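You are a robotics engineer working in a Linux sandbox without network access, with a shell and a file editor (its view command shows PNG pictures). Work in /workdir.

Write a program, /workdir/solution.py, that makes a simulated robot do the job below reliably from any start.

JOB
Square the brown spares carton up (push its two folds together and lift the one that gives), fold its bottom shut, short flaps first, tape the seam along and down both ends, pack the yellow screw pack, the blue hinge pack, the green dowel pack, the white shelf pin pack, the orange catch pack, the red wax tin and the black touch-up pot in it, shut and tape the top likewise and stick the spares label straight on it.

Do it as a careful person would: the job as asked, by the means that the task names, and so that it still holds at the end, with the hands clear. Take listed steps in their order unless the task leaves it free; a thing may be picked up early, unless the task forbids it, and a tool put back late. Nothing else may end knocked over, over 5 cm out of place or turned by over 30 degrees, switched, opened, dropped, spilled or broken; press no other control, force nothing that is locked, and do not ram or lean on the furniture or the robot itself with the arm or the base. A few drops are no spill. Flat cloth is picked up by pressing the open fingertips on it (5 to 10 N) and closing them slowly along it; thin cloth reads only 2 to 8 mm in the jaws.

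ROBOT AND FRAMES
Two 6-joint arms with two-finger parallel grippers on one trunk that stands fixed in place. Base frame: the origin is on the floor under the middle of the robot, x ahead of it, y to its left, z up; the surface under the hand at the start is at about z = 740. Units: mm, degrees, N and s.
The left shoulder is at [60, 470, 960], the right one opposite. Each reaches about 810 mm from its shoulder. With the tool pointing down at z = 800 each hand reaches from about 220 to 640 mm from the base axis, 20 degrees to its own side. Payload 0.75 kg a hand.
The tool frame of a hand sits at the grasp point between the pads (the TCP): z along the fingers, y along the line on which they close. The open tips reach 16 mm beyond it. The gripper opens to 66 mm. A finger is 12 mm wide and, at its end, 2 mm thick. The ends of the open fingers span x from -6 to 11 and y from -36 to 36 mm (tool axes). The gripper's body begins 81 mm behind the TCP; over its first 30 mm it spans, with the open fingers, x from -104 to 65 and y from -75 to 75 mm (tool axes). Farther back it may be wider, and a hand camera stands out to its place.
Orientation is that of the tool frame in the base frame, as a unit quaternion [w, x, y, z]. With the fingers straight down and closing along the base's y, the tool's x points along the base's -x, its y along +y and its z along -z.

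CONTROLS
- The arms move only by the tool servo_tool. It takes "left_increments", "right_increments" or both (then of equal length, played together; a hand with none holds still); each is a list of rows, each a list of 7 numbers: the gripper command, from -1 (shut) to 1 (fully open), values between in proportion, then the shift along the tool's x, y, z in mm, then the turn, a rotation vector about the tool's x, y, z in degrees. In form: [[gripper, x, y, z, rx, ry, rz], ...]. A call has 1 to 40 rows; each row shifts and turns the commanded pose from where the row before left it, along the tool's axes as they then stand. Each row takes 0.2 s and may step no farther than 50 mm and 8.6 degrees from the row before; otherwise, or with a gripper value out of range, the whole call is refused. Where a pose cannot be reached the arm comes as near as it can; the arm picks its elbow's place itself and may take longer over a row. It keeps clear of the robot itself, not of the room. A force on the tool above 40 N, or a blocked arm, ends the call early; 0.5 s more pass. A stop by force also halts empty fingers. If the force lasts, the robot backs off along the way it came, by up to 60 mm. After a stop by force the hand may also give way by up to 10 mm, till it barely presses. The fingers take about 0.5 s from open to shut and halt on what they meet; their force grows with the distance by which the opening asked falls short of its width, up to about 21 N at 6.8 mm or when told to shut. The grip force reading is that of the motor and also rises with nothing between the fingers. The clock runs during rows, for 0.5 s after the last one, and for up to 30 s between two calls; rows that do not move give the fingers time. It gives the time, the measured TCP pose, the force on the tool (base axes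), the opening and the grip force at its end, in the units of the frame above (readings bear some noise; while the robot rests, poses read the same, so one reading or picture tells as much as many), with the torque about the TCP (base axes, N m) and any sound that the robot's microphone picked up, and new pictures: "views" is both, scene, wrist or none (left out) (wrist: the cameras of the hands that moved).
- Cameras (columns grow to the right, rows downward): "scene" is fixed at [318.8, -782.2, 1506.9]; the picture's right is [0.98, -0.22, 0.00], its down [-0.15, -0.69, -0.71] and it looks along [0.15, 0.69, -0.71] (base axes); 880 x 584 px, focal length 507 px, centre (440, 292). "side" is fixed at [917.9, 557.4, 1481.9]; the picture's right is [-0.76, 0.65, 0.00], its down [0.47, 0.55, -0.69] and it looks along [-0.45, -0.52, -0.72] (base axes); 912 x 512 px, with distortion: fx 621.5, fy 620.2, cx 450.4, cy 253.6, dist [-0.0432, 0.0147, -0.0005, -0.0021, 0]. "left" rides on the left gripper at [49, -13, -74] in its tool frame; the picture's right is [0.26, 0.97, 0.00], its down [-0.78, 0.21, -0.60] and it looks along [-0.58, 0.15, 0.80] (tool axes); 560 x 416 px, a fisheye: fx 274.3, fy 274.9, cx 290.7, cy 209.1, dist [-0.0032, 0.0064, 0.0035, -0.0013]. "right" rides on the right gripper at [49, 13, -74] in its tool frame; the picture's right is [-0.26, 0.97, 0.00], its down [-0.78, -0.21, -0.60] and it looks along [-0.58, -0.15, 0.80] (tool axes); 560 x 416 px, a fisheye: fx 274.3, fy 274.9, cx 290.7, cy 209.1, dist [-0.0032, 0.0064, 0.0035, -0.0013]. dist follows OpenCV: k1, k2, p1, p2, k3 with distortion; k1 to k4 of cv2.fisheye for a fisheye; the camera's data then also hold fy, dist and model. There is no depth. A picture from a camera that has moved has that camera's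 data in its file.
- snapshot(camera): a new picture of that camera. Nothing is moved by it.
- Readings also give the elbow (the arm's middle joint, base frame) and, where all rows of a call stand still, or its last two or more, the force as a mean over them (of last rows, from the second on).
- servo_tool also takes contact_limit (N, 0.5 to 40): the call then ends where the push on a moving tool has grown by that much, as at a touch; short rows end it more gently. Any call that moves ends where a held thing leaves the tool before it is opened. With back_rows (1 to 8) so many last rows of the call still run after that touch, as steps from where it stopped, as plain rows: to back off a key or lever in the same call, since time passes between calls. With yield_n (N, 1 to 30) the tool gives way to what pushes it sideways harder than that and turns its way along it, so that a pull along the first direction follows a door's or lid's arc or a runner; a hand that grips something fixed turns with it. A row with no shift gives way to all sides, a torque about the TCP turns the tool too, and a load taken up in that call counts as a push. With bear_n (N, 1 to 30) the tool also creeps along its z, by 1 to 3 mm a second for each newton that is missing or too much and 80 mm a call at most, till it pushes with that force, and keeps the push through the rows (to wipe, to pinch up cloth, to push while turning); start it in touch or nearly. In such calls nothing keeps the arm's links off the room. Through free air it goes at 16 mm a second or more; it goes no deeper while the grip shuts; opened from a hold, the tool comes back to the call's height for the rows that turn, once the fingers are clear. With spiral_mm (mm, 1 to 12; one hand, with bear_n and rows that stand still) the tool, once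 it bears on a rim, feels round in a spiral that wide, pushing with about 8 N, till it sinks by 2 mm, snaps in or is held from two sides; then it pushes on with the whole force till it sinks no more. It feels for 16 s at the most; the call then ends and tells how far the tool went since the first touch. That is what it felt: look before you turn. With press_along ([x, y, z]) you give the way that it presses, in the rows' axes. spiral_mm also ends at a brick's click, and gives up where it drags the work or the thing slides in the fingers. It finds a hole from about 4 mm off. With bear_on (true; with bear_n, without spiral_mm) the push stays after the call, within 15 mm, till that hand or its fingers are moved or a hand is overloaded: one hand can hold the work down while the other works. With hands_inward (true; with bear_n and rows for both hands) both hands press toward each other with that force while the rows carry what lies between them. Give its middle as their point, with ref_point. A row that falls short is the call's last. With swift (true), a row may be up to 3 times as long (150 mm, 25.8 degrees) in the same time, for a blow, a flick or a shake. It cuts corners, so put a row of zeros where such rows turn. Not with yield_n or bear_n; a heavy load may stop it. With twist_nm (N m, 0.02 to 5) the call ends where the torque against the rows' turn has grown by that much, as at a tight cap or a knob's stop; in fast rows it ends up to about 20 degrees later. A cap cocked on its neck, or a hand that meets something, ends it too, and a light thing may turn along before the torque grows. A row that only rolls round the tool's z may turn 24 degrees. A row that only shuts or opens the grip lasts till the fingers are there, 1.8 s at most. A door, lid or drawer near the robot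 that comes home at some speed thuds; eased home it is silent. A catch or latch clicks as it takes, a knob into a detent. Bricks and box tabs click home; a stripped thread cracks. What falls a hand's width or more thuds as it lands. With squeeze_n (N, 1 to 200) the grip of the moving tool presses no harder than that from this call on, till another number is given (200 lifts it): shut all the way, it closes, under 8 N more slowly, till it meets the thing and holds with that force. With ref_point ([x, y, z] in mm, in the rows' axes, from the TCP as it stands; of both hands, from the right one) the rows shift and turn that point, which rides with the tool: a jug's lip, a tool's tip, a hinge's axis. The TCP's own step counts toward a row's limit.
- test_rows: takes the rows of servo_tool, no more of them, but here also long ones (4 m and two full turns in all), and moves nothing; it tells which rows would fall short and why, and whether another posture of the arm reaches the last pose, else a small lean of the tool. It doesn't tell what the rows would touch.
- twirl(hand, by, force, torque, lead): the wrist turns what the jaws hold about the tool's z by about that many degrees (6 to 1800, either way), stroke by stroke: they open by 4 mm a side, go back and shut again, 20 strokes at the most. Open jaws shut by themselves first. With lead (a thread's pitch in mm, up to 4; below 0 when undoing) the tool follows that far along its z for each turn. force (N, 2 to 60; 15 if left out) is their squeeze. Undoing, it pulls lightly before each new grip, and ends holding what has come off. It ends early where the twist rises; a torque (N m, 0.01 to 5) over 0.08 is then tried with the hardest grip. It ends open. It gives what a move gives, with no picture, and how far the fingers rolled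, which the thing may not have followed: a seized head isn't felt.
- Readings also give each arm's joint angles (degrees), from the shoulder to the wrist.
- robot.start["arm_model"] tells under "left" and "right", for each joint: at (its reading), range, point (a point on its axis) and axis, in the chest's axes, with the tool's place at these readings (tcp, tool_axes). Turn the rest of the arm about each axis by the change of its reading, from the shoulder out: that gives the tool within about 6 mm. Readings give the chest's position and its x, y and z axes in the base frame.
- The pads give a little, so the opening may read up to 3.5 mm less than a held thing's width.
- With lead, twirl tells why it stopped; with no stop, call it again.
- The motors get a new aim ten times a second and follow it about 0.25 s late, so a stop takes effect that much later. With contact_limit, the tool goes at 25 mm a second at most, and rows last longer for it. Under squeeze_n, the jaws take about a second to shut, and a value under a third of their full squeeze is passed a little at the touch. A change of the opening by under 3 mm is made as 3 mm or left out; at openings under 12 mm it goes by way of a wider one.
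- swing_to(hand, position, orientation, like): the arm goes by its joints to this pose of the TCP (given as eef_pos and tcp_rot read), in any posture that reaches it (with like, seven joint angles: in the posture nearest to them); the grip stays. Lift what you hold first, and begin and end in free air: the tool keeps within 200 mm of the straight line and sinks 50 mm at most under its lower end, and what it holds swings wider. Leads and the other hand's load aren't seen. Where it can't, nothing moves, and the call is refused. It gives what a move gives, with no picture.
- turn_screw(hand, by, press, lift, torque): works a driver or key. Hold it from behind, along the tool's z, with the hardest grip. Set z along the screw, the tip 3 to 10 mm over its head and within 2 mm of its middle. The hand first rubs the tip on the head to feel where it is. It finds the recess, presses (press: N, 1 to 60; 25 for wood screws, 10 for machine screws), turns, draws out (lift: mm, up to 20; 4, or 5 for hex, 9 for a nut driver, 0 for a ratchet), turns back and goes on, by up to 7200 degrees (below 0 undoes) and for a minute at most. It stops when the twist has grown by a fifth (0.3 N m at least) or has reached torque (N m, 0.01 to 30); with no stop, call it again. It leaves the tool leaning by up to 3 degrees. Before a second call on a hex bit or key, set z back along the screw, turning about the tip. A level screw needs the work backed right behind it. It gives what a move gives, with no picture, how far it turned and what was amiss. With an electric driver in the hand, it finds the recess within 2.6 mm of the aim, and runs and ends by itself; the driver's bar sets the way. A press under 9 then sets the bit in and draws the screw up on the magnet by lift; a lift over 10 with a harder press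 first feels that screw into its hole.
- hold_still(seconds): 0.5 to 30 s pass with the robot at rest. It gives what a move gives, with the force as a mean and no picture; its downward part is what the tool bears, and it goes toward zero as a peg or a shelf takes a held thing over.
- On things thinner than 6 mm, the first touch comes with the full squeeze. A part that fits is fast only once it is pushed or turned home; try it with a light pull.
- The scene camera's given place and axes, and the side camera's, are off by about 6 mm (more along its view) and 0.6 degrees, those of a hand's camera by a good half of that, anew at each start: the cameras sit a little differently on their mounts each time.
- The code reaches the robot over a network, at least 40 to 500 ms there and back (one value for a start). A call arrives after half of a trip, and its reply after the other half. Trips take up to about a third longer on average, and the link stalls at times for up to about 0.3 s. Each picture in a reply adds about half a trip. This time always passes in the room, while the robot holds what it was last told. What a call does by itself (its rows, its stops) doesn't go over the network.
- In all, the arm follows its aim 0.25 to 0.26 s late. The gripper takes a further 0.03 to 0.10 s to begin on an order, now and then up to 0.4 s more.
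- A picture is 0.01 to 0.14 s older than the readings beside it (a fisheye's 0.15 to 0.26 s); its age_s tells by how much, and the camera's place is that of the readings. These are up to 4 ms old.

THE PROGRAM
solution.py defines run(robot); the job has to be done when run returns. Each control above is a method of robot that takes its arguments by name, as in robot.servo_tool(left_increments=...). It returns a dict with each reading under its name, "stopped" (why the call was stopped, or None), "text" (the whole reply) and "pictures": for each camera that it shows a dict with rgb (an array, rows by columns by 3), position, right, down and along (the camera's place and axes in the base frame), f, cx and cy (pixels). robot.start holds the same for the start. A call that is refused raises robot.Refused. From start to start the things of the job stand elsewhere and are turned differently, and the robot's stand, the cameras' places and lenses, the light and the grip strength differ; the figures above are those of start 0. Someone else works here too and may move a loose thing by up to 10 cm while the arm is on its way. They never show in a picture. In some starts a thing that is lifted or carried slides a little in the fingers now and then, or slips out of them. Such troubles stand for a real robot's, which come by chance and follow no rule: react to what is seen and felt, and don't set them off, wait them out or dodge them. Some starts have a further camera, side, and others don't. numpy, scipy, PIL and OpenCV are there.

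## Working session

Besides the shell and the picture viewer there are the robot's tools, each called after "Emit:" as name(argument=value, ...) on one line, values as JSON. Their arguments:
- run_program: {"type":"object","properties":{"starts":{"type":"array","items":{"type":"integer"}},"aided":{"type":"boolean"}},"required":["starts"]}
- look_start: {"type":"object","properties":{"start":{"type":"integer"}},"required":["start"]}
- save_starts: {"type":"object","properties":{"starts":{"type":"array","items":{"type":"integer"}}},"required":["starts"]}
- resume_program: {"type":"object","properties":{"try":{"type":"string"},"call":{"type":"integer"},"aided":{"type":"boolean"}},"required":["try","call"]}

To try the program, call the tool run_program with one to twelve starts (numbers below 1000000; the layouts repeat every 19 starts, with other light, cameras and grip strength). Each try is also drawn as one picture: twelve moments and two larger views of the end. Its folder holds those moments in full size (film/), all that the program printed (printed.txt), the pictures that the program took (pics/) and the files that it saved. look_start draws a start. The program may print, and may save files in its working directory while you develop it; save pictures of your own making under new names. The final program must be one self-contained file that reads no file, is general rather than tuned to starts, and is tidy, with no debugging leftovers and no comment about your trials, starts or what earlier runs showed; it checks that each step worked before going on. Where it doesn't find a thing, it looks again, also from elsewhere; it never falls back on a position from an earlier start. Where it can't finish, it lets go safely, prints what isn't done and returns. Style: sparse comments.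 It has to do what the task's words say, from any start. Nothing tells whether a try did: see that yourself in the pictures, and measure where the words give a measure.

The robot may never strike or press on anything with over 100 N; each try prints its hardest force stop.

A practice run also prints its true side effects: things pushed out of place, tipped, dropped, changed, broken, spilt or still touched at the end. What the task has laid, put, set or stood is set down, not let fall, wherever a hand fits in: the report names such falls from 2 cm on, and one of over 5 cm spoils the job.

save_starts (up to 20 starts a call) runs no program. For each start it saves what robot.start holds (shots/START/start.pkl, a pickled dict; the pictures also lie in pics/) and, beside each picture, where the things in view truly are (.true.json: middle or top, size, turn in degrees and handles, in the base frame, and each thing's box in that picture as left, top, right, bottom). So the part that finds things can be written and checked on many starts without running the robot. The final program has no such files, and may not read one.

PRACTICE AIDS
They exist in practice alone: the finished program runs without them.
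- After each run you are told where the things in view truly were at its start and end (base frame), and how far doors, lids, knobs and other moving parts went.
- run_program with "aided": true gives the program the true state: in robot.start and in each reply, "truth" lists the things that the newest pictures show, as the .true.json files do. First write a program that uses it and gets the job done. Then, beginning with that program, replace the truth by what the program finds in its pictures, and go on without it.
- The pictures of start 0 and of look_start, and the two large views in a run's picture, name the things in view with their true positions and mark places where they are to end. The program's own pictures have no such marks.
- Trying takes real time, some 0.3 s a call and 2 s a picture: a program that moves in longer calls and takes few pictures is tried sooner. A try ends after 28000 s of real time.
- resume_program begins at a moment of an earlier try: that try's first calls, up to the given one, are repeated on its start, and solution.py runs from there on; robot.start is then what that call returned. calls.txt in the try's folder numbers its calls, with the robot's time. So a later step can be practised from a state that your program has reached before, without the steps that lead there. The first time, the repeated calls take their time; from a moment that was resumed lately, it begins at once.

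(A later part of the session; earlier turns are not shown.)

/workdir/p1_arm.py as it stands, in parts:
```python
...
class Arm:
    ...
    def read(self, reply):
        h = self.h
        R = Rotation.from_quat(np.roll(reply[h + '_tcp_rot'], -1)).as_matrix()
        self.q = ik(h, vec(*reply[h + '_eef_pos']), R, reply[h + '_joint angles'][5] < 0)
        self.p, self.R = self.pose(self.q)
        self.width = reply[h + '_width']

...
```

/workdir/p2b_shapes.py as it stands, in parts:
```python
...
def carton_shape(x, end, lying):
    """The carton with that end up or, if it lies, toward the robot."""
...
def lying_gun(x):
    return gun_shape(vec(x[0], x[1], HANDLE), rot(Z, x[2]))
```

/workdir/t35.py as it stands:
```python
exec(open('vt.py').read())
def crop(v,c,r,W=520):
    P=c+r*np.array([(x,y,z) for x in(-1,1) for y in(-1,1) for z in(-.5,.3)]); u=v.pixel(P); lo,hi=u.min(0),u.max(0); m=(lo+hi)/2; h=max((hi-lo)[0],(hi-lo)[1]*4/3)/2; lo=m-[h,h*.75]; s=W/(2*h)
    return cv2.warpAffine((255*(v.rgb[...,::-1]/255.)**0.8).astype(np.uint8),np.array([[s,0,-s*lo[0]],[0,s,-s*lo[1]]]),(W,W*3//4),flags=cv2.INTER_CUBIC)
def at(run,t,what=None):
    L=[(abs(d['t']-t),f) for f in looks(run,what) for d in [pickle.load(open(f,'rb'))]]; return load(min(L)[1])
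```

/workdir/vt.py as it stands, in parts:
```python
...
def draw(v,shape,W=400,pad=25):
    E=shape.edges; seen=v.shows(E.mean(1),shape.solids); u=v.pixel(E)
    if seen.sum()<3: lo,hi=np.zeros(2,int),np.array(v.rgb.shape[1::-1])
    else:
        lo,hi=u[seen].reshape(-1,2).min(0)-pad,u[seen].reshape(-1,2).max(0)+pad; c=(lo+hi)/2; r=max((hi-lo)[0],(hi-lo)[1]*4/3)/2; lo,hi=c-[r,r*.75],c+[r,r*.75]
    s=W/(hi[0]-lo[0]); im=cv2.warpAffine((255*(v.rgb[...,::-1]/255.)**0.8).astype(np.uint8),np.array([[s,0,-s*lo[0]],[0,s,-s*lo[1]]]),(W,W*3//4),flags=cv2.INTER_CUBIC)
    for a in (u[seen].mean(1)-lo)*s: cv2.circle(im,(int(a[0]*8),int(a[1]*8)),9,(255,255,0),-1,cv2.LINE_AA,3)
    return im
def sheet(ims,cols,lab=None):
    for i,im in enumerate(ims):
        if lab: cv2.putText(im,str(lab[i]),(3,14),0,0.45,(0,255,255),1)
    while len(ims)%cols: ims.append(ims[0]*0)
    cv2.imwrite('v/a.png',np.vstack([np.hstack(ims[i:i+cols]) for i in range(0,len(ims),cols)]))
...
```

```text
truly, at the end (base frame, mm): brown spares carton middle [430.0, -44.0, 792.0], turned -33.0 degrees; yellow screw pack middle [360.0, -148.0, 763.0], turned -31.0 degrees; brown spares carton inside top [384.0, -117.0, 748.0], turned -33.0 degrees; green dowel pack middle [411.0, -81.0, 765.0], turned -21.0 degrees; white shelf pin pack middle [303.0, -102.0, 762.0], turned 145.0 degrees; orange catch pack middle [421.0, -195.0, 761.0], turned -33.0 degrees; red wax tin middle [470.0, -131.0, 759.0], turned -28.0 degrees; black touch-up pot middle [365.0, -144.0, 800.0], turned -35.0 degrees; spares label middle [404.0, -86.0, 845.0], turned -123.0 degrees; brown spares carton back top flap middle [360.0, -154.0, 843.0], turned to 90.1 degrees (shut 90.0, open 0.0); brown spares carton back wall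 middle [337.0, -191.0, 792.0], turned to 90.1 degrees (shut 90.0, open 0.0); spares board middle [510.0, 300.0, 744.0], turned -90.0 degrees; brown spares carton right top flap middle [450.0, -160.0, 839.0], turned to 89.9 degrees (shut 90.0, open 0.0); label feeder middle [587.0, -480.0, 786.0], turned -88.0 degrees; orange work shirt middle [473.0, 630.0, 751.0], its own corners (two of the hem, then the upper outer ends) [[631.0, 675.0, 748.0], [631.0, 583.0, 750.0], [528.0, 530.0, 750.0], [528.0, 731.0, 750.0]], the middle of its top edge [656.0, 630.0, 742.0], 29% lying open; tape gun board middle [563.0, -410.0, 744.0], turned -88.0 degrees
truly, parts that move: brown spares carton back bottom flap turns from 90 (shut) to 0 (open) degrees: 0 at the start, -1 to 90.3 on the way, 90 at the end; brown spares carton front bottom flap turns from 90 (shut) to 0 (open) degrees: 0 at the start, -0.1 to 90.3 on the way, 90 at the end; brown spares carton left bottom flap turns from 90 (shut) to 0 (open) degrees: 0 at the start, -1.4 to 140.1 on the way, 89.7 at the end; brown spares carton right bottom flap turns from 90 (shut) to 0 (open) degrees: -0 at the start, -2 to 140.8 on the way, 89.7 at the end; brown spares carton back wall turns from 90 (shut) to 0 (open) degrees: 178 at the start, 45 to 178 on the way, 90.1 at the end; brown spares carton left wall turns from 90 (shut) to 0 (open) degrees: 2 at the start, 2 to 93.4 on the way, 89.9 at the end; brown spares carton left top flap turns from 90 (shut) to 0 (open) degrees: 0 at the start, -88.3 to 135.3 on the way, 89.9 at the end; brown spares carton front top flap turns from 90 (shut) to 0 (open) degrees: 0 at the start, -94.1 to 90.3 on the way, 90.2 at the end
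Trouble: the carton seems to have moved.
  at (3, 'short_flaps') t=254
Trouble: the green dowel pack seems to have moved.
  at (11, 'green ') t=833
finished t=1506 cpu 48 rss 242

start 123: the program ran to its end; ended at 1548 s after 648 calls; force stops 0; side effects: none; picture: runs/070_start123/film.png
truly, at the start (base frame, mm): brown spares carton middle [413.0, 23.0, 742.0], turned -76.0 degrees; yellow screw pack middle [527.0, 333.0, 766.0], turned 85.0 degrees; brown spares carton inside top [369.0, 13.0, 828.0], turned -76.0 degrees; blue hinge pack middle [511.0, 234.0, 762.0], turned 78.0 degrees; green dowel pack middle [448.0, 346.0, 769.0], turned 76.0 degrees; white shelf pin pack middle [432.0, 247.0, 764.0], turned 87.0 degrees; orange catch pack middle [369.0, 359.0, 763.0], turned 83.0 degrees; red wax tin middle [348.0, 261.0, 761.0], turned 81.0 degrees; black touch-up pot middle [289.0, 366.0, 769.0], turned 81.0 degrees; spares label middle [417.0, -545.0, 824.0], turned -90.0 degrees; brown spares carton front bottom flap middle [322.0, 1.0, 742.0], turned to 0.0 degrees (shut 90.0, open 0.0); brown spares carton left bottom flap middle [317.0, 36.0, 749.0], turned to 0.0 degrees (shut 90.0, open 0.0); brown spares carton back bottom flap middle [362.0, -164.0, 752.0], turned to 0.0 degrees (shut 90.0, open 0.0); spares board middle [400.0, 303.0, 744.0], turned 81.0 degrees; brown spares carton left wall middle [404.0, 57.0, 749.0], turned to 2.0 degrees (shut 90.0, open 0.0); brown spares carton right bottom flap middle [375.0, -197.0, 745.0], turned to -0.0 degrees (shut 90.0, open 0.0)
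truly, at the end (base frame, mm): brown spares carton middle [398.0, -53.0, 792.0], turned -28.0 degrees; yellow screw pack middle [337.0, -162.0, 763.0], turned 154.0 degrees; brown spares carton inside top [357.0, -129.0, 748.0], turned -28.0 degrees; blue hinge pack middle [309.0, -68.0, 760.0], turned -27.0 degrees; green dowel pack middle [374.0, -102.0, 765.0], turned 152.0 degrees; white shelf pin pack middle [432.0, 247.0, 764.0], turned 87.0 degrees; orange catch pack middle [405.0, -204.0, 761.0], turned 154.0 degrees; red wax tin middle [444.0, -141.0, 759.0], turned 141.0 degrees; black touch-up pot middle [341.0, -157.0, 800.0], turned 143.0 degrees; spares label middle [376.0, -94.0, 845.0], turned -118.0 degrees; red carton tape gun middle [421.0, -407.0, 778.0], turned 2.0 degrees; label feeder middle [443.0, -545.0, 786.0], turned -90.0 degrees; spares board middle [400.0, 303.0, 744.0], turned 81.0 degrees; tape gun board middle [421.0, -475.0, 744.0], turned -90.0 degrees; brown spares carton back top flap middle [337.0, -168.0, 843.0], turned to 90.1 degrees (shut 90.0, open 0.0); brown spares carton back wall middle [317.0, -206.0, 792.0], turned to 90.2 degrees (shut 90.0, open 0.0)
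truly, parts that move: brown spares carton front bottom flap turns from 90 (shut) to 0 (open) degrees: 0 at the start, -0.8 to 90.3 on the way, 90 at the end; brown spares carton left bottom flap turns from 90 (shut) to 0 (open) degrees: 0 at the start, 0 to 140.7 on the way, 89.7 at the end; brown spares carton back bottom flap turns from 90 (shut) to 0 (open) degrees: 0 at the start, -0.2 to 90.3 on the way, 90 at the end; brown spares carton left wall turns from 90 (shut) to 0 (open) degrees: 2 at the start, 2 to 93.3 on the way, 89.8 at the end; brown spares carton right bottom flap turns from 90 (shut) to 0 (open) degrees: -0 at the start, -0 to 140 on the way, 89.7 at the end; brown spares carton left top flap turns from 90 (shut) to 0 (open) degrees: 0 at the start, -86.5 to 138.4 on the way, 90 at the end; brown spares carton front top flap turns from 90 (shut) to 0 (open) degrees: 0 at the start, -87.6 to 90.3 on the way, 90.2 at the end; brown spares carton back wall turns from 90 (shut) to 0 (open) degrees: 178 at the start, 45 to 178 on the way, 90.2 at the end
Trouble: the left hand cannot reach [742. 135. 937.].
  at (12, 'white ') t=891
Trouble: the carton seems to have moved.
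  at (17, 'short_flaps') t=1052
finished t=1548 cpu 46 rss 244

start 125: the program ran to its end; ended at 1905 s after 788 calls; force stops 0; side effects: none; picture: runs/070_start125/film.png
truly, at the start (base frame, mm): brown spares carton middle [460.0, 41.0, 742.0], turned -88.0 degrees; yellow screw pack middle [326.0, 293.0, 766.0], turned -92.0 degrees; brown spares carton inside top [415.0, 39.0, 828.0], turned -88.0 degrees; blue hinge pack middle [336.0, 393.0, 762.0], turned -99.0 degrees; green dowel pack middle [406.0, 285.0, 769.0], turned -101.0 degrees; white shelf pin pack middle [416.0, 385.0, 764.0], turned -90.0 degrees; orange catch pack middle [485.0, 277.0, 763.0], turned -94.0 degrees; red wax tin middle [500.0, 376.0, 761.0], turned -96.0 degrees; black touch-up pot middle [565.0, 274.0, 769.0], turned -96.0 degrees; spares label middle [508.0, -474.0, 824.0], turned -90.0 degrees; brown spares carton front bottom flap middle [366.0, 37.0, 742.0], turned to 0.0 degrees (shut 90.0, open 0.0); brown spares carton back bottom flap middle [374.0, -133.0, 752.0], turned to 0.0 degrees (shut 90.0, open 0.0); brown spares carton left bottom flap middle [369.0, 72.0, 749.0], turned to 0.0 degrees (shut 90.0, open 0.0); brown spares carton back wall middle [467.0, -129.0, 752.0], turned to 178.0 degrees (shut 90.0, open 0.0); spares board middle [450.0, 331.0, 744.0], turned -96.0 degrees; brown spares carton left wall middle [458.0, 76.0, 749.0], turned to 2.0 degrees (shut 90.0, open 0.0)
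truly, at the end (base frame, mm): brown spares carton middle [399.0, -33.0, 792.0], turned -28.0 degrees; yellow screw pack middle [335.0, -141.0, 763.0], turned -28.0 degrees; brown spares carton inside top [357.0, -110.0, 748.0], turned -28.0 degrees; blue hinge pack middle [308.0, -47.0, 760.0], turned 153.0 degrees; green dowel pack middle [373.0, -81.0, 763.0], turned -29.0 degrees; white shelf pin pack middle [270.0, -102.0, 762.0], turned 152.0 degrees; orange catch pack middle [410.0, -184.0, 761.0], turned -23.0 degrees; red wax tin middle [443.0, -118.0, 759.0], turned -34.0 degrees; black touch-up pot middle [339.0, -135.0, 800.0], turned -36.0 degrees; spares label middle [377.0, -74.0, 845.0], turned -118.0 degrees; spares board middle [450.0, 331.0, 744.0], turned -96.0 degrees; label feeder middle [534.0, -474.0, 786.0], turned -90.0 degrees; brown spares carton back top flap middle [337.0, -148.0, 843.0], turned to 90.1 degrees (shut 90.0, open 0.0); brown spares carton back wall middle [316.0, -186.0, 792.0], turned to 90.2 degrees (shut 90.0, open 0.0); tape gun board middle [513.0, -404.0, 744.0], turned -90.0 degrees; red carton tape gun middle [519.0, -337.0, 778.0], turned 0.0 degrees
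truly, parts that move: brown spares carton front bottom flap turns from 90 (shut) to 0 (open) degrees: 0 at the start, -0.5 to 90.3 on the way, 90 at the end; brown spares carton back bottom flap turns from 90 (shut) to 0 (open) degrees: 0 at the start, -0.5 to 90.3 on the way, 90 at the end; brown spares carton left bottom flap turns from 90 (shut) to 0 (open) degrees: 0 at the start, -0.4 to 140.4 on the way, 89.7 at the end; brown spares carton back wall turns from 90 (shut) to 0 (open) degrees: 178 at the start, 45 to 178 on the way, 90.2 at the end; brown spares carton left wall turns from 90 (shut) to 0 (open) degrees: 2 at the start, 2 to 93.5 on the way, 89.8 at the end; brown spares carton left top flap turns from 90 (shut) to 0 (open) degrees: 0 at the start, -86.1 to 135.3 on the way, 89.9 at the end; brown spares carton front top flap turns from 90 (shut) to 0 (open) degrees: 0 at the start, -88.3 to 90.3 on the way, 90.2 at the end; brown spares carton back top flap turns from 90 (shut) to 0 (open) degrees: 0 at the start, -90.3 to 90.3 on the way, 90.1 at the end
Trouble: the tape is not all there.
  at (5, 'seal') t=599
Trouble: the tape gun seems to have moved.
  at (5, 'seal') t=686
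finished t=1905 cpu 57 rss 244

start 127: the program ran to its end; ended at 1612 s after 643 calls; force stops 0; side effects: none; picture: runs/070_start127/film.png
truly, at the start (base frame, mm): brown spares carton middle [430.0, 26.0, 742.0], turned -98.0 degrees; yellow screw pack middle [328.0, 327.0, 766.0], turned -109.0 degrees; brown spares carton inside top [386.0, 33.0, 828.0], turned -98.0 degrees; blue hinge pack middle [367.0, 419.0, 762.0], turned -116.0 degrees; green dowel pack middle [402.0, 295.0, 769.0], turned -118.0 degrees; white shelf pin pack middle [441.0, 387.0, 764.0], turned -107.0 degrees; orange catch pack middle [475.0, 264.0, 763.0], turned -111.0 degrees; red wax tin middle [519.0, 354.0, 761.0], turned -113.0 degrees; black touch-up pot middle [551.0, 238.0, 769.0], turned -113.0 degrees; spares label middle [500.0, -492.0, 824.0], turned -85.0 degrees; brown spares carton back bottom flap middle [313.0, -128.0, 752.0], turned to 0.0 degrees (shut 90.0, open 0.0); brown spares carton back wall middle [406.0, -142.0, 752.0], turned to 178.0 degrees (shut 90.0, open 0.0); brown spares carton front bottom flap middle [337.0, 40.0, 742.0], turned to 0.0 degrees (shut 90.0, open 0.0); brown spares carton left bottom flap middle [346.0, 74.0, 749.0], turned to 0.0 degrees (shut 90.0, open 0.0); brown spares carton left wall middle [435.0, 61.0, 749.0], turned to 2.0 degrees (shut 90.0, open 0.0); brown spares carton back top flap middle [499.0, -155.0, 752.0], turned to 0.0 degrees (shut 90.0, open 0.0)
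truly, at the end (base frame, mm): brown spares carton middle [394.0, -52.0, 792.0], turned -28.0 degrees; yellow screw pack middle [337.0, -160.0, 763.0], turned -27.0 degrees; brown spares carton inside top [353.0, -129.0, 748.0], turned -28.0 degrees; blue hinge pack middle [306.0, -65.0, 760.0], turned 151.0 degrees; green dowel pack middle [371.0, -98.0, 765.0], turned -28.0 degrees; white shelf pin pack middle [268.0, -120.0, 762.0], turned 152.0 degrees; orange catch pack middle [405.0, -205.0, 761.0], turned -22.0 degrees; red wax tin middle [442.0, -135.0, 759.0], turned -51.0 degrees; black touch-up pot middle [337.0, -152.0, 800.0], turned -52.0 degrees; spares label middle [373.0, -93.0, 845.0], turned -118.0 degrees; spares board middle [458.0, 327.0, 744.0], turned -113.0 degrees; brown spares carton back top flap middle [333.0, -167.0, 843.0], turned to 90.1 degrees (shut 90.0, open 0.0); brown spares carton back wall middle [313.0, -206.0, 792.0], turned to 90.1 degrees (shut 90.0, open 0.0); label feeder middle [527.0, -490.0, 786.0], turned -85.0 degrees; red carton tape gun middle [501.0, -353.0, 778.0], turned 6.0 degrees; brown spares carton right top flap middle [423.0, -166.0, 839.0], turned to 89.9 degrees (shut 90.0, open 0.0)
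truly, parts that move: brown spares carton back bottom flap turns from 90 (shut) to 0 (open) degrees: 0 at the start, -0.7 to 90.3 on the way, 90 at the end; brown spares carton back wall turns from 90 (shut) to 0 (open) degrees: 178 at the start, 45 to 178 on the way, 90.1 at the end; brown spares carton front bottom flap turns from 90 (shut) to 0 (open) degrees: 0 at the start, -0.6 to 90.3 on the way, 90 at the end; brown spares carton left bottom flap turns from 90 (shut) to 0 (open) degrees: 0 at the start, 0 to 140.8 on the way, 89.7 at the end; brown spares carton left wall turns from 90 (shut) to 0 (open) degrees: 2 at the start, 2 to 93.4 on the way, 89.9 at the end; brown spares carton back top flap turns from 90 (shut) to 0 (open) degrees: 0 at the start, -94.8 to 90.3 on the way, 90.1 at the end; brown spares carton left top flap turns from 90 (shut) to 0 (open) degrees: 0 at the start, -87.5 to 135.3 on the way, 89.9 at the end; brown spares carton front top flap turns from 90 (shut) to 0 (open) degrees: 0 at the start, -92.1 to 90.3 on the way, 90.2 at the end
finished t=1612 cpu 42 rss 224

start 128: the program ran to its end; ended at 1388 s after 678 calls; force stops 0; side effects: none; picture: runs/070_start128/film.png
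truly, at the start (base frame, mm): brown spares carton middle [401.0, 42.0, 742.0], turned -78.0 degrees; yellow screw pack middle [306.0, 320.0, 766.0], turned -92.0 degrees; brown spares carton inside top [357.0, 33.0, 828.0], turned -78.0 degrees; blue hinge pack middle [316.0, 419.0, 762.0], turned -99.0 degrees; green dowel pack middle [385.0, 312.0, 769.0], turned -101.0 degrees; white shelf pin pack middle [395.0, 412.0, 764.0], turned -90.0 degrees; orange catch pack middle [465.0, 304.0, 763.0], turned -94.0 degrees; red wax tin middle [480.0, 403.0, 761.0], turned -96.0 degrees; black touch-up pot middle [545.0, 301.0, 769.0], turned -96.0 degrees; spares label middle [420.0, -474.0, 824.0], turned -82.0 degrees; brown spares carton front bottom flap middle [309.0, 23.0, 742.0], turned to 0.0 degrees (shut 90.0, open 0.0); brown spares carton left bottom flap middle [306.0, 58.0, 749.0], turned to 0.0 degrees (shut 90.0, open 0.0); brown spares carton left wall middle [394.0, 76.0, 749.0], turned to 2.0 degrees (shut 90.0, open 0.0); brown spares carton back bottom flap middle [343.0, -144.0, 752.0], turned to 0.0 degrees (shut 90.0, open 0.0); brown spares carton back wall middle [435.0, -125.0, 752.0], turned to 178.0 degrees (shut 90.0, open 0.0); spares board middle [430.0, 358.0, 744.0], turned -96.0 degrees
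truly, at the end (base frame, mm): brown spares carton middle [396.0, -28.0, 792.0], turned -29.0 degrees; spares label middle [373.0, -71.0, 845.0], turned -119.0 degrees; label feeder middle [446.0, -470.0, 786.0], turned -82.0 degrees; red carton tape gun middle [407.0, -337.0, 778.0], turned 9.0 degrees; spares board middle [430.0, 358.0, 744.0], turned -96.0 degrees; tape gun board middle [415.0, -404.0, 744.0], turned -82.0 degrees; brown spares carton back top flap middle [334.0, -143.0, 843.0], turned to 90.1 degrees (shut 90.0, open 0.0); brown spares carton back wall middle [313.0, -181.0, 792.0], turned to 90.2 degrees (shut 90.0, open 0.0); orange work shirt middle [373.0, 630.0, 751.0], its own corners (two of the hem, then the upper outer ends) [[531.0, 675.0, 748.0], [531.0, 583.0, 750.0], [428.0, 530.0, 750.0], [428.0, 731.0, 750.0]], the middle of its top edge [556.0, 630.0, 742.0], 29% lying open; brown spares carton right top flap middle [423.0, -142.0, 839.0], turned to 90.0 degrees (shut 90.0, open 0.0); brown spares carton right wall middle [461.0, -163.0, 792.0], turned to 89.8 degrees (shut 90.0, open 0.0); brown spares carton left top flap middle [286.0, -67.0, 839.0], turned to 90.0 degrees (shut 90.0, open 0.0); brown spares carton front top flap middle [375.0, -66.0, 843.0], turned to 90.2 degrees (shut 90.0, open 0.0)
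truly, parts that move: brown spares carton front bottom flap turns from 90 (shut) to 0 (open) degrees: 0 at the start, -0.7 to 90.3 on the way, 90 at the end; brown spares carton left bottom flap turns from 90 (shut) to 0 (open) degrees: 0 at the start, 0 to 140.7 on the way, 89.7 at the end; brown spares carton left wall turns from 90 (shut) to 0 (open) degrees: 2 at the start, 2 to 93.3 on the way, 89.8 at the end; brown spares carton back bottom flap turns from 90 (shut) to 0 (open) degrees: 0 at the start, -0.3 to 90.3 on the way, 90 at the end; brown spares carton back wall turns from 90 (shut) to 0 (open) degrees: 178 at the start, 45 to 178 on the way, 90.2 at the end; brown spares carton right bottom flap turns from 90 (shut) to 0 (open) degrees: -0 at the start, -0 to 140.6 on the way, 89.7 at the end; brown spares carton left top flap turns from 90 (shut) to 0 (open) degrees: 0 at the start, -87.1 to 135.2 on the way, 90 at the end; brown spares carton front top flap turns from 90 (shut) to 0 (open) degrees: 0 at the start, -85.4 to 90.3 on the way, 90.2 at the end
finished t=1388 cpu 51 rss 257

start 130: the program ran to its end; ended at 1471 s after 731 calls; force stops 0; side effects: none; picture: runs/070_start130/film.png
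truly, at the start (base frame, mm): brown spares carton middle [416.0, 28.0, 742.0], turned -87.0 degrees; yellow screw pack middle [287.0, 244.0, 766.0], turned -85.0 degrees; brown spares carton inside top [372.0, 25.0, 828.0], turned -87.0 degrees; blue hinge pack middle [286.0, 344.0, 762.0], turned -92.0 degrees; green dowel pack middle [367.0, 245.0, 769.0], turned -94.0 degrees; white shelf pin pack middle [366.0, 345.0, 764.0], turned -83.0 degrees; orange catch pack middle [447.0, 245.0, 763.0], turned -87.0 degrees; red wax tin middle [451.0, 345.0, 761.0], turned -89.0 degrees; black touch-up pot middle [527.0, 251.0, 769.0], turned -89.0 degrees; spares label middle [435.0, -497.0, 824.0], turned -100.0 degrees; spares board middle [407.0, 295.0, 744.0], turned -89.0 degrees; brown spares carton left bottom flap middle [324.0, 58.0, 749.0], turned to 0.0 degrees (shut 90.0, open 0.0); brown spares carton left wall middle [414.0, 63.0, 749.0], turned to 2.0 degrees (shut 90.0, open 0.0); brown spares carton back bottom flap middle [332.0, -147.0, 752.0], turned to 0.0 degrees (shut 90.0, open 0.0); brown spares carton front bottom flap middle [323.0, 23.0, 742.0], turned to 0.0 degrees (shut 90.0, open 0.0); brown spares carton left top flap middle [504.0, 68.0, 749.0], turned to 0.0 degrees (shut 90.0, open 0.0)
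truly, at the end (base frame, mm): brown spares carton middle [395.0, -50.0, 792.0], turned -27.0 degrees; spares label middle [374.0, -91.0, 845.0], turned -117.0 degrees; label feeder middle [461.0, -502.0, 786.0], turned -100.0 degrees; spares board middle [407.0, 295.0, 744.0], turned -89.0 degrees; tape gun board middle [452.0, -429.0, 744.0], turned -100.0 degrees; red carton tape gun middle [470.0, -362.0, 778.0], turned -10.0 degrees; brown spares carton back top flap middle [336.0, -166.0, 843.0], turned to 90.1 degrees (shut 90.0, open 0.0); brown spares carton back wall middle [316.0, -205.0, 792.0], turned to 90.1 degrees (shut 90.0, open 0.0); brown spares carton right top flap middle [426.0, -163.0, 839.0], turned to 90.0 degrees (shut 90.0, open 0.0); orange work shirt middle [373.0, 630.0, 751.0], its own corners (two of the hem, then the upper outer ends) [[530.0, 676.0, 748.0], [530.0, 584.0, 750.0], [428.0, 530.0, 750.0], [428.0, 731.0, 750.0]], the middle of its top edge [556.0, 630.0, 742.0], 29% lying open; brown spares carton right wall middle [464.0, -183.0, 792.0], turned to 89.9 degrees (shut 90.0, open 0.0); brown spares carton left top flap middle [286.0, -92.0, 839.0], turned to 90.0 degrees (shut 90.0, open 0.0); brown spares carton front top flap middle [376.0, -89.0, 843.0], turned to 90.2 degrees (shut 90.0, open 0.0)
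truly, parts that move: brown spares carton left bottom flap turns from 90 (shut) to 0 (open) degrees: 0 at the start, -1 to 140.6 on the way, 89.7 at the end; brown spares carton left wall turns from 90 (shut) to 0 (open) degrees: 2 at the start, 2 to 93.3 on the way, 89.9 at the end; brown spares carton back bottom flap turns from 90 (shut) to 0 (open) degrees: 0 at the start, -1.1 to 90.3 on the way, 90 at the end; brown spares carton front bottom flap turns from 90 (shut) to 0 (open) degrees: 0 at the start, -0.9 to 90.3 on the way, 90 at the end; brown spares carton left top flap turns from 90 (shut) to 0 (open) degrees: 0 at the start, -86.8 to 135.3 on the way, 90 at the end; brown spares carton front top flap turns from 90 (shut) to 0 (open) degrees: 0 at the start, -88.8 to 90.3 on the way, 90.2 at the end; brown spares carton back wall turns from 90 (shut) to 0 (open) degrees: 178 at the start, 45 to 178 on the way, 90.1 at the end; brown spares carton right wall turns from 90 (shut) to 0 (open) degrees: 2 at the start, 2 to 135 on the way, 89.9 at the end
Trouble: stopped in row 9 (left hand): the held thing left the tool; the commanded pose is now the measured one.
  at (9, 'yellow') t=734
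Trouble: the orange catch pack seems to have moved.
  at (13, 'orange') t=911
finished t=1471 cpu 58 rss 258

start 131: the program ran to its end; ended at 1680 s after 752 calls; force stops 0; side effects: none; picture: runs/070_start131/film.png
truly, at the start (base frame, mm): brown spares carton middle [403.0, 53.0, 742.0], turned -87.0 degrees; yellow screw pack middle [340.0, 250.0, 766.0], turned -86.0 degrees; brown spares carton inside top [358.0, 50.0, 828.0], turned -87.0 degrees; blue hinge pack middle [340.0, 350.0, 762.0], turned -93.0 degrees; green dowel pack middle [420.0, 250.0, 769.0], turned -95.0 degrees; white shelf pin pack middle [420.0, 350.0, 764.0], turned -84.0 degrees; orange catch pack middle [500.0, 250.0, 763.0], turned -88.0 degrees; red wax tin middle [505.0, 350.0, 761.0], turned -90.0 degrees; black touch-up pot middle [580.0, 255.0, 769.0], turned -90.0 degrees; spares label middle [435.0, -500.0, 824.0], turned -97.0 degrees; brown spares carton back bottom flap middle [317.0, -122.0, 752.0], turned to 0.0 degrees (shut 90.0, open 0.0); brown spares carton back wall middle [411.0, -117.0, 752.0], turned to 178.0 degrees (shut 90.0, open 0.0); brown spares carton front bottom flap middle [309.0, 48.0, 742.0], turned to 0.0 degrees (shut 90.0, open 0.0); brown spares carton left bottom flap middle [312.0, 83.0, 749.0], turned to 0.0 degrees (shut 90.0, open 0.0); brown spares carton left wall middle [401.0, 88.0, 749.0], turned to 2.0 degrees (shut 90.0, open 0.0); brown spares carton back top flap middle [505.0, -113.0, 752.0], turned to 0.0 degrees (shut 90.0, open 0.0)
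truly, at the end (base frame, mm): brown spares carton middle [407.0, -48.0, 792.0], turned -31.0 degrees; yellow screw pack middle [342.0, -152.0, 763.0], turned -31.0 degrees; blue hinge pack middle [316.0, -55.0, 760.0], turned 150.0 degrees; green dowel pack middle [389.0, -91.0, 765.0], turned -26.0 degrees; white shelf pin pack middle [275.0, -107.0, 762.0], turned 150.0 degrees; orange catch pack middle [407.0, -200.0, 761.0], turned -29.0 degrees; red wax tin middle [443.0, -138.0, 759.0], turned -31.0 degrees; black touch-up pot middle [346.0, -148.0, 800.0], turned -36.0 degrees; spares label middle [382.0, -91.0, 845.0], turned -122.0 degrees; label feeder middle [461.0, -502.0, 786.0], turned -97.0 degrees; red carton tape gun middle [459.0, -364.0, 778.0], turned -5.0 degrees; tape gun board middle [448.0, -431.0, 744.0], turned -97.0 degrees; spares board middle [460.0, 300.0, 744.0], turned -90.0 degrees; brown spares carton back top flap middle [339.0, -160.0, 843.0], turned to 90.1 degrees (shut 90.0, open 0.0); brown spares carton back wall middle [316.0, -197.0, 792.0], turned to 90.1 degrees (shut 90.0, open 0.0); brown spares carton right top flap middle [429.0, -163.0, 839.0], turned to 89.9 degrees (shut 90.0, open 0.0)
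truly, parts that move: brown spares carton back bottom flap turns from 90 (shut) to 0 (open) degrees: 0 at the start, -1.5 to 90.3 on the way, 90 at the end; brown spares carton back wall turns from 90 (shut) to 0 (open) degrees: 178 at the start, 48 to 178 on the way, 90.1 at the end; brown spares carton front bottom flap turns from 90 (shut) to 0 (open) degrees: 0 at the start, -0.8 to 90.3 on the way, 90 at the end; brown spares carton left bottom flap turns from 90 (shut) to 0 (open) degrees: 0 at the start, 0 to 140.3 on the way, 89.7 at the end; brown spares carton left wall turns from 90 (shut) to 0 (open) degrees: 2 at the start, 2 to 90.8 on the way, 89.9 at the end; brown spares carton back top flap turns from 90 (shut) to 0 (open) degrees: 0 at the start, -91.7 to 90.3 on the way, 90.1 at the end; brown spares carton left top flap turns from 90 (shut) to 0 (open) degrees: 0 at the start, -85.7 to 135.3 on the way, 89.9 at the end; brown spares carton front top flap turns from 90 (shut) to 0 (open) degrees: 0 at the start, -89.6 to 90.3 on the way, 90.2 at the end
Trouble: the fold did not give.
  at (1, 'square') t=192
Trouble: the roller missed the top of the carton.
  at (19, 'seal') t=1304
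finished t=1680 cpu 51 rss 241
```

```bash
cd /workdir; for s in 117 119 120 121 123 125 131; do echo "== $s"; grep -B2 -A3 "TROUBLE" runs/070_start$s/notes.txt | cut -c1-135 | grep -v MARK; done
```

```text
== 117
1099 tape gun 377 -386 7 | e 25 2 0 | 0.61 0.54
1107 confirm tape gun 0.22 0.51 27
1107 TROUBLE (19, 'seal') Stuck('the tape gun seems to have moved') [('confirm', 'try: _confirm(bot,what,model,x,cameras)'), ('confirm'
1139 carton 358 -126 -30 91 90 90 68 54 | e 3 1 0 1 0 2 17 1 | 0.74 0.67
1145 confirm carton 0.66 1
1182 carton 340 -115 -30 92 90 90 89 89 | e -16 12 0 1 0 2 -2 -1 | 0.88 0.50
--
1344 carton 359 -126 -30 91 90 90 88 89 | e 4 0 0 1 0 0 -2 -2 | 0.82 0.61 rrrrrrrrrrrs
1347 taped False n6:2 3
1347 TROUBLE (19, 'seal') Stuck('the tape is not all there') [('seal', "check(taped(bot, self.see(C.but(short=90, long=90))), 'the t")]
1358 carton 358 -126 -30 91 90 90 76 74 | e 3 0 0 2 0 0 -14 -16 | 0.81 0.68
1362 carton 358 -126 -30 91 90 90 89 89 | e 3 0 0 1 0 0 -1 -1 | 0.81 0.62
1366 taped False n6:1 1
== 119
1357 label 465 -511 4 824 | e 1 -3 0 0 | 0.99 0.42
1362 TROUBLE (20, 'fetch_label') Refused('it found no way there; nothing moved') [('swing', 'self.take(self.robot.swing_to(hand=h, posi
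1382 carton 345 -133 -29 92 90 90 77 90 | e 2 -2 -1 2 0 0 -14 -1 | 0.84 0.61
1390 label 465 -511 4 824 | e 1 -3 0 0 | 0.98 0.47
1403 confirm label 0.95 0.95 2
== 120
 241 confirm carton 0.55 1
 249 TROUBLE (2, 'stand') Stuck('a short flap was missed') [('stand', 'stand_up(self.bot, C, pose)'), ('stand_up', "check(min(arm.width
 283 carton 518 27 -103 68 0 -2 1 0 | e -4 0 0 0 -1 4 0 0 | 0.94 0.64
 294 confirm carton 0.58 0
 323 carton 362 -1 -89 90 1 0 -1 1 | e -6 -1 0 0 2 0 -2 1 | 0.95 0.59
== 121
 254 confirm carton 0.29 2
 254 TROUBLE (3, 'short_flaps') Stuck('the carton seems to have moved') [('approach', 'try: _approach(bot,C,*a,**k)'), ('approach', "do
 269 carton 435 2 -90 90 2 -1 0 -1 | e 3 4 0 0 3 0 0 -1 | 0.96 0.64
 281 confirm carton 0.37 4
 320 carton 436 1 -90 90 84 84 -1 -1 | e 3 3 0 0 -2 -1 -1 -1 | 0.92 0.70
--
 828 green dowe 473 249 -95 744 | e 3 -1 0 -5 | 0.78 0.70
 833 confirm green dowe 0.12 0.83 79
 833 TROUBLE (11, 'green ') Stuck('the green dowel pack seems to have moved') [('confirm', 'try: _confirm(bot,what,model,x,cameras)'), 
 856 carton 413 -25 -94 91 -48 -48 -47 -52 | e 3 -1 0 2 0 0 -52 0 | 0.94 0.70
 870 green dowe 392 251 -97 746 | e 3 0 0 -3 | 0.82 0.78
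 875 confirm green dowe 0.86 0.87 2
== 123
 891 NOTFOUND white shelf pin pack 0.79 0.76
 891 TROUBLE (12, 'white ') Stuck('the left hand cannot reach [742. 135. 937.]') [('find', 'withdraw(bot, post)'), ('withdraw', 'bot.go
 908 carton 359 -26 -93 91 -48 -36 -53 -51 | e -1 -5 -1 1 0 13 -2 -2 | 0.94 0.53
 919 NOTFOUND white shelf pin pack 0.94 0.53
 928 inside True 0.6488039621536977
--
1052 confirm carton 0.31 1
1052 TROUBLE (17, 'short_flaps') Stuck('the carton seems to have moved') [('approach', 'try: _approach(bot,C,*a,**k)'), ('approach', "d
1078 carton 359 -26 -92 90 92 -47 -50 -50 | e -2 -5 0 1 140 2 1 -1 | 0.94 0.49
1090 confirm carton 0.30 2
1133 carton 359 -24 -92 90 84 83 -48 -50 | e -1 -3 0 0 0 0 3 -1 | 0.90 0.53
== 125
 594 carton 355 -114 -30 91 90 90 88 86 | e -1 -1 -1 1 0 0 -2 -4 | 0.81 0.52 rrrrrrrrrrs
 599 taped False n6:1 1
 599 TROUBLE (5, 'seal') Stuck('the tape is not all there') [('seal', "check(taped(bot, self.see(C.but(short=90, long=90))), 'the t")] 
 614 carton 354 -114 -30 91 90 90 76 74 | e -1 -1 -1 1 0 0 -14 -17 | 0.80 0.54
 620 carton 355 -114 -30 91 90 90 88 87 | e -1 -1 -1 1 0 0 -2 -4 | 0.81 0.52
 624 taped False n6:2 2
--
 677 tape gun 418 -351 -1 | e 113 -269 -151 | 0.76 0.74
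 686 confirm tape gun 0.34 0.43 15
 686 TROUBLE (5, 'seal') Stuck('the tape gun seems to have moved') [('confirm', 'try: _confirm(bot,what,model,x,cameras)'), ('confirm',
 721 carton 355 -117 -29 92 90 90 76 74 | e -2 0 0 2 0 0 -14 -16 | 0.82 0.55
 727 carton 355 -116 -30 91 90 90 88 87 | e -1 0 -1 1 0 0 -2 -3 | 0.80 0.53
 731 taped False n6:1 1
== 131
 160 flat carto 480 53 -90 2 0 0 0 0 | e 2 0 0 0 0 0 0 0 | 0.87 0.77
 167 confirm carton 0.73 0
 192 TROUBLE (1, 'square') Stuck('the fold did not give') [('square', "C = self.see(square_up(self.bot, C, 2 * self.tries), 'shear'"), 
 218 carton 489 56 -92 3 -3 13 3 -3 | e 5 2 0 1 -3 13 3 -3 | 0.92 0.59
 222 flat carto 487 53 -92 2 0 0 0 0 | e 3 -1 0 0 0 0 0 0 | 0.86 0.77
 229 confirm carton 0.75 1
--
1248 grip [-14.3  -6.9] 36.3 [ 10.  -11.5  33.7  -0.4] 21.7
1261 grip [-16.9  -9.9] 32.4 [  8.1 -11.8  32.5  -0.3] 21.7 rrr
1304 TROUBLE (19, 'seal') Stuck('the roller missed the top of the carton') [('seal', 'tape(bot, C, gun)'), ('tape', "check(bot.right.mi
1322 carton 364 -122 -32 91 90 90 89 89 | e 4 0 0 1 0 0 -1 -1 | 0.87 0.64
1326 carton 364 -122 -32 91 90 90 89 89 | e 4 0 0 1 0 0 -1 -1 | 0.86 0.67
1330 taped False n6:1 1
```

Emit:
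save_starts(starts=[1003,2417,5550,9001,31337,47110,100001,250250,499999,777777])

```text
shots/1003: start.pkl, pics/000_scene.true.json, pics/000_right.true.json, pics/000_left.true.json, pics/000_side.true.json
shots/2417: start.pkl, pics/000_scene.true.json, pics/000_right.true.json, pics/000_left.true.json, pics/000_side.true.json
shots/5550: start.pkl, pics/000_scene.true.json, pics/000_right.true.json, pics/000_left.true.json, pics/000_side.true.json
shots/9001: start.pkl, pics/000_scene.true.json, pics/000_right.true.json, pics/000_left.true.json, pics/000_side.true.json
shots/31337: start.pkl, pics/000_scene.true.json, pics/000_right.true.json, pics/000_left.true.json, pics/000_side.true.json
shots/47110: start.pkl, pics/000_scene.true.json, pics/000_right.true.json, pics/000_left.true.json, pics/000_side.true.json
shots/100001: start.pkl, pics/000_scene.true.json, pics/000_right.true.json, pics/000_left.true.json, pics/000_side.true.json
shots/250250: start.pkl, pics/000_scene.true.json, pics/000_right.true.json, pics/000_left.true.json, pics/000_side.true.json
shots/499999: start.pkl, pics/000_scene.true.json, pics/000_right.true.json, pics/000_left.true.json, pics/000_side.true.json
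shots/777777: start.pkl, pics/000_scene.true.json, pics/000_right.true.json, pics/000_left.true.json, pics/000_side.true.json
```

```bash
cd /workdir; export OMP_NUM_THREADS=1; for d in shots/????*; do echo -n "$(basename $d):$(ls $d/pics | grep -c side.png) "; done; for s in runs/070*; do ls $s/pics | grep -c side | tr '\n' ' '; done; echo; sed -n '/MARK 18/,/MARK 19/p' runs/070_start117/notes.txt | cut -c1-110 | grep -v TROUBLE; sed -n '/MARK 4/,/MARK 5/p' runs/070_start125/notes.txt | cut -c1-110| grep -v TROUBLE;  sed -n '/MARK 18/,/MARK 19/p' runs/070_start131/notes.txt | cut -c1-110| grep -v TROUBLE
```

```text
100001:1 1003:1 2417:1 250250:1 31337:1 47110:1 499999:1 5550:1 777777:1 9001:1 90 94 2 2 96 2 2 2 2 90 98 2 
1043 MARK 18 to_taping
1046 confirm carton 0.71 1
1092 carton 342 -116 -30 90 90 90 89 88 | e -14 11 0 0 0 7 -2 -2 | 0.90 0.48
1099 tape gun 377 -386 7 | e 25 2 0 | 0.61 0.54
1107 confirm tape gun 0.22 0.51 27
1139 carton 358 -126 -30 91 90 90 68 54 | e 3 1 0 1 0 2 17 1 | 0.74 0.67
1145 confirm carton 0.66 1
1182 carton 340 -115 -30 92 90 90 89 89 | e -16 12 0 1 0 2 -2 -1 | 0.88 0.50
1189 tape gun 353 -389 6 | e 1 -1 -1 | 0.57 0.90
1197 confirm tape gun 0.48 0.46 4
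1223 grip [-10.9  -6.3] 35.8 [-9.5 -9.7 36.2 -0.5] 21.8
1236 grip [-13.7  -6.9] 30.7 [-12.3 -11.4  31.1   0.7] 21.8 rrr
1265 grip [-14.1  -7.2] 30.5 [-12.4 -11.9  31.   -0.7] 21.8 rrrrrrrrr
1344 carton 359 -126 -30 91 90 90 88 89 | e 4 0 0 1 0 0 -2 -2 | 0.82 0.61 rrrrrrrrrrrs
1347 taped False n6:2 3
1358 carton 358 -126 -30 91 90 90 76 74 | e 3 0 0 2 0 0 -14 -16 | 0.81 0.68
1362 carton 358 -126 -30 91 90 90 89 89 | e 3 0 0 1 0 0 -1 -1 | 0.81 0.62
1366 taped False n6:1 1
1369 confirm carton 0.53 1
1408 carton 359 -126 -30 92 90 90 90 87 | e 4 1 0 2 0 0 -1 -3 | 0.87 0.53
1414 tape gun 351 -389 6 | e 1 0 -1 | 0.63 0.81
1421 confirm tape gun 0.43 0.40 15
1448 grip [-11.3  -6.9] 35.4 [ -8.7 -11.4  35.5  -0.8] 21.8
1461 grip [-13.3  -7.6] 32.4 [-11.5 -11.6  32.7   0.3] 21.8 rrr
1490 grip [-13.7  -7.3] 32.9 [-11.9 -12.5  33.4  -1.2] 21.8 rrrrrrrrrr
1563 carton 359 -126 -30 91 90 90 90 89 | e 3 0 0 1 0 0 -1 -1 | 0.81 0.64 rrrrrrrrrrrrs
1566 taped True n6:49 49 n24:31 39 n6:39 41
1568 MARK 19 seal
 373 MARK 4 to_taping
 376 confirm carton 0.65 1
 424 carton 355 -113 -30 91 90 90 89 89 | e -2 -1 -1 1 0 0 -1 -1 | 0.86 0.62
 433 tape gun 415 -354 1 | e -3 1 -1 | 0.77 0.82
 441 confirm tape gun 0.35 0.43 15
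 468 grip [-9.4 -4. ] 38.5 [-9.8 -6.6 37.  -1.3] 21.6
 484 grip [-12.5  -6.6] 34.6 [-11.2  -6.3  34.7  -0.1] 21.6 rr
 515 grip [-12.5  -6. ] 35.1 [-10.1  -7.2  34.8  -2. ] 21.9 rrrrrrrrr
 594 carton 355 -114 -30 91 90 90 88 86 | e -1 -1 -1 1 0 0 -2 -4 | 0.81 0.52 rrrrrrrrrrs
 599 taped False n6:1 1
 614 carton 354 -114 -30 91 90 90 76 74 | e -1 -1 -1 1 0 0 -14 -17 | 0.80 0.54
 620 carton 355 -114 -30 91 90 90 88 87 | e -1 -1 -1 1 0 0 -2 -4 | 0.81 0.52
 624 taped False n6:2 2
 628 confirm carton 0.54 0
 670 carton 355 -116 -30 91 90 90 89 87 | e -1 0 -1 1 0 0 -2 -4 | 0.86 0.51
 677 tape gun 418 -351 -1 | e 113 -269 -151 | 0.76 0.74
 686 confirm tape gun 0.34 0.43 15
 721 carton 355 -117 -29 92 90 90 76 74 | e -2 0 0 2 0 0 -14 -16 | 0.82 0.55
 727 carton 355 -116 -30 91 90 90 88 87 | e -1 0 -1 1 0 0 -2 -3 | 0.80 0.53
 731 taped False n6:1 1
 735 confirm carton 0.57 1
 777 carton 357 -120 -30 90 90 90 87 87 | e -3 1 0 1 0 0 -3 -4 | 0.87 0.51
 785 tape gun 418 -351 -1 | e -4 0 -1 | 0.81 0.76
 794 confirm tape gun 0.34 0.43 15
 820 grip [-10.3  -4.9] 38.1 [-9.9 -7.2 37.  -1.4] 21.6
 835 grip [-13.8  -4.2] 35.8 [-12.7  -7.4  34.   -0.6] 21.6 rrr
 867 grip [-13.3  -5.3] 36.1 [-10.7  -7.3  35.2  -1.9] 21.6 rrrrrrrrrrr
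 945 carton 359 -121 -30 91 90 90 89 87 | e -2 0 0 2 0 0 -2 -3 | 0.80 0.54 rrrrrrrrrrrrrs
 950 taped True n6:25 50 n24:12 44 n6:34 35
 953 MARK 5 seal
1157 MARK 18 to_taping
1160 confirm carton 0.55 2
1207 carton 363 -119 -31 90 90 90 88 89 | e 3 3 1 0 0 8 -2 -1 | 0.93 0.66
1214 tape gun 382 -374 -6 | e 18 -2 -1 | 0.70 0.40
1222 confirm tape gun 0.33 0.44 9
1248 grip [-14.3  -6.9] 36.3 [ 10.  -11.5  33.7  -0.4] 21.7
1261 grip [-16.9  -9.9] 32.4 [  8.1 -11.8  32.5  -0.3] 21.7 rrr
1322 carton 364 -122 -32 91 90 90 89 89 | e 4 0 0 1 0 0 -1 -1 | 0.87 0.64
1326 carton 364 -122 -32 91 90 90 89 89 | e 4 0 0 1 0 0 -1 -1 | 0.86 0.67
1330 taped False n6:1 1
1333 confirm carton 0.60 1
1375 carton 364 -120 -31 90 90 90 88 90 | e 3 2 1 0 0 0 -2 0 | 0.90 0.64
1382 tape gun 349 -366 -7 | e 1 5 -2 | 0.68 0.69
1388 confirm tape gun 0.49 0.67 8
1415 grip [-6.6 -7.9] 36.5 [ -8.  -10.3  36.6  -0.7] 21.7
1429 grip [-7.3 -8.4] 33.8 [-10.7 -10.6  34.2   0.6] 21.7 rrr
1459 grip [ -7.4 -11.4] 33.3 [-10.8 -11.3  34.6  -1. ] 21.7 rrrrrrrrrr
1532 carton 364 -122 -32 91 90 90 90 89 | e 4 1 0 1 0 0 0 -1 | 0.86 0.54 rrrrrrrrrrrrs
1536 taped True n6:39 39 n24:58 63 n6:57 57
1538 MARK 19 seal
```

```bash
cd /workdir; export OMP_NUM_THREADS=1; python - <<'E'
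exec(open('t35.py').read())
ims=[];lab=[]
for run,t in (('070_start117',1099),('070_start131',1214),('070_start117',1189)):
    bot,views,d=at(run,t,['tape gun']); ims.append(draw(views[0],lying_gun(d['x']),480,40)); lab.append(f'{run[4:]} {t} guess {np.round(d["guess"])}')
bot,views,d=at('070_start117',1092,['carton'])
for v in views: ims.append(draw(v,carton_shape(d['x'],*d['carton']),480,40)); lab.append(v.name)
sheet(ims,3,lab)
E
```

```text
(no output)
```

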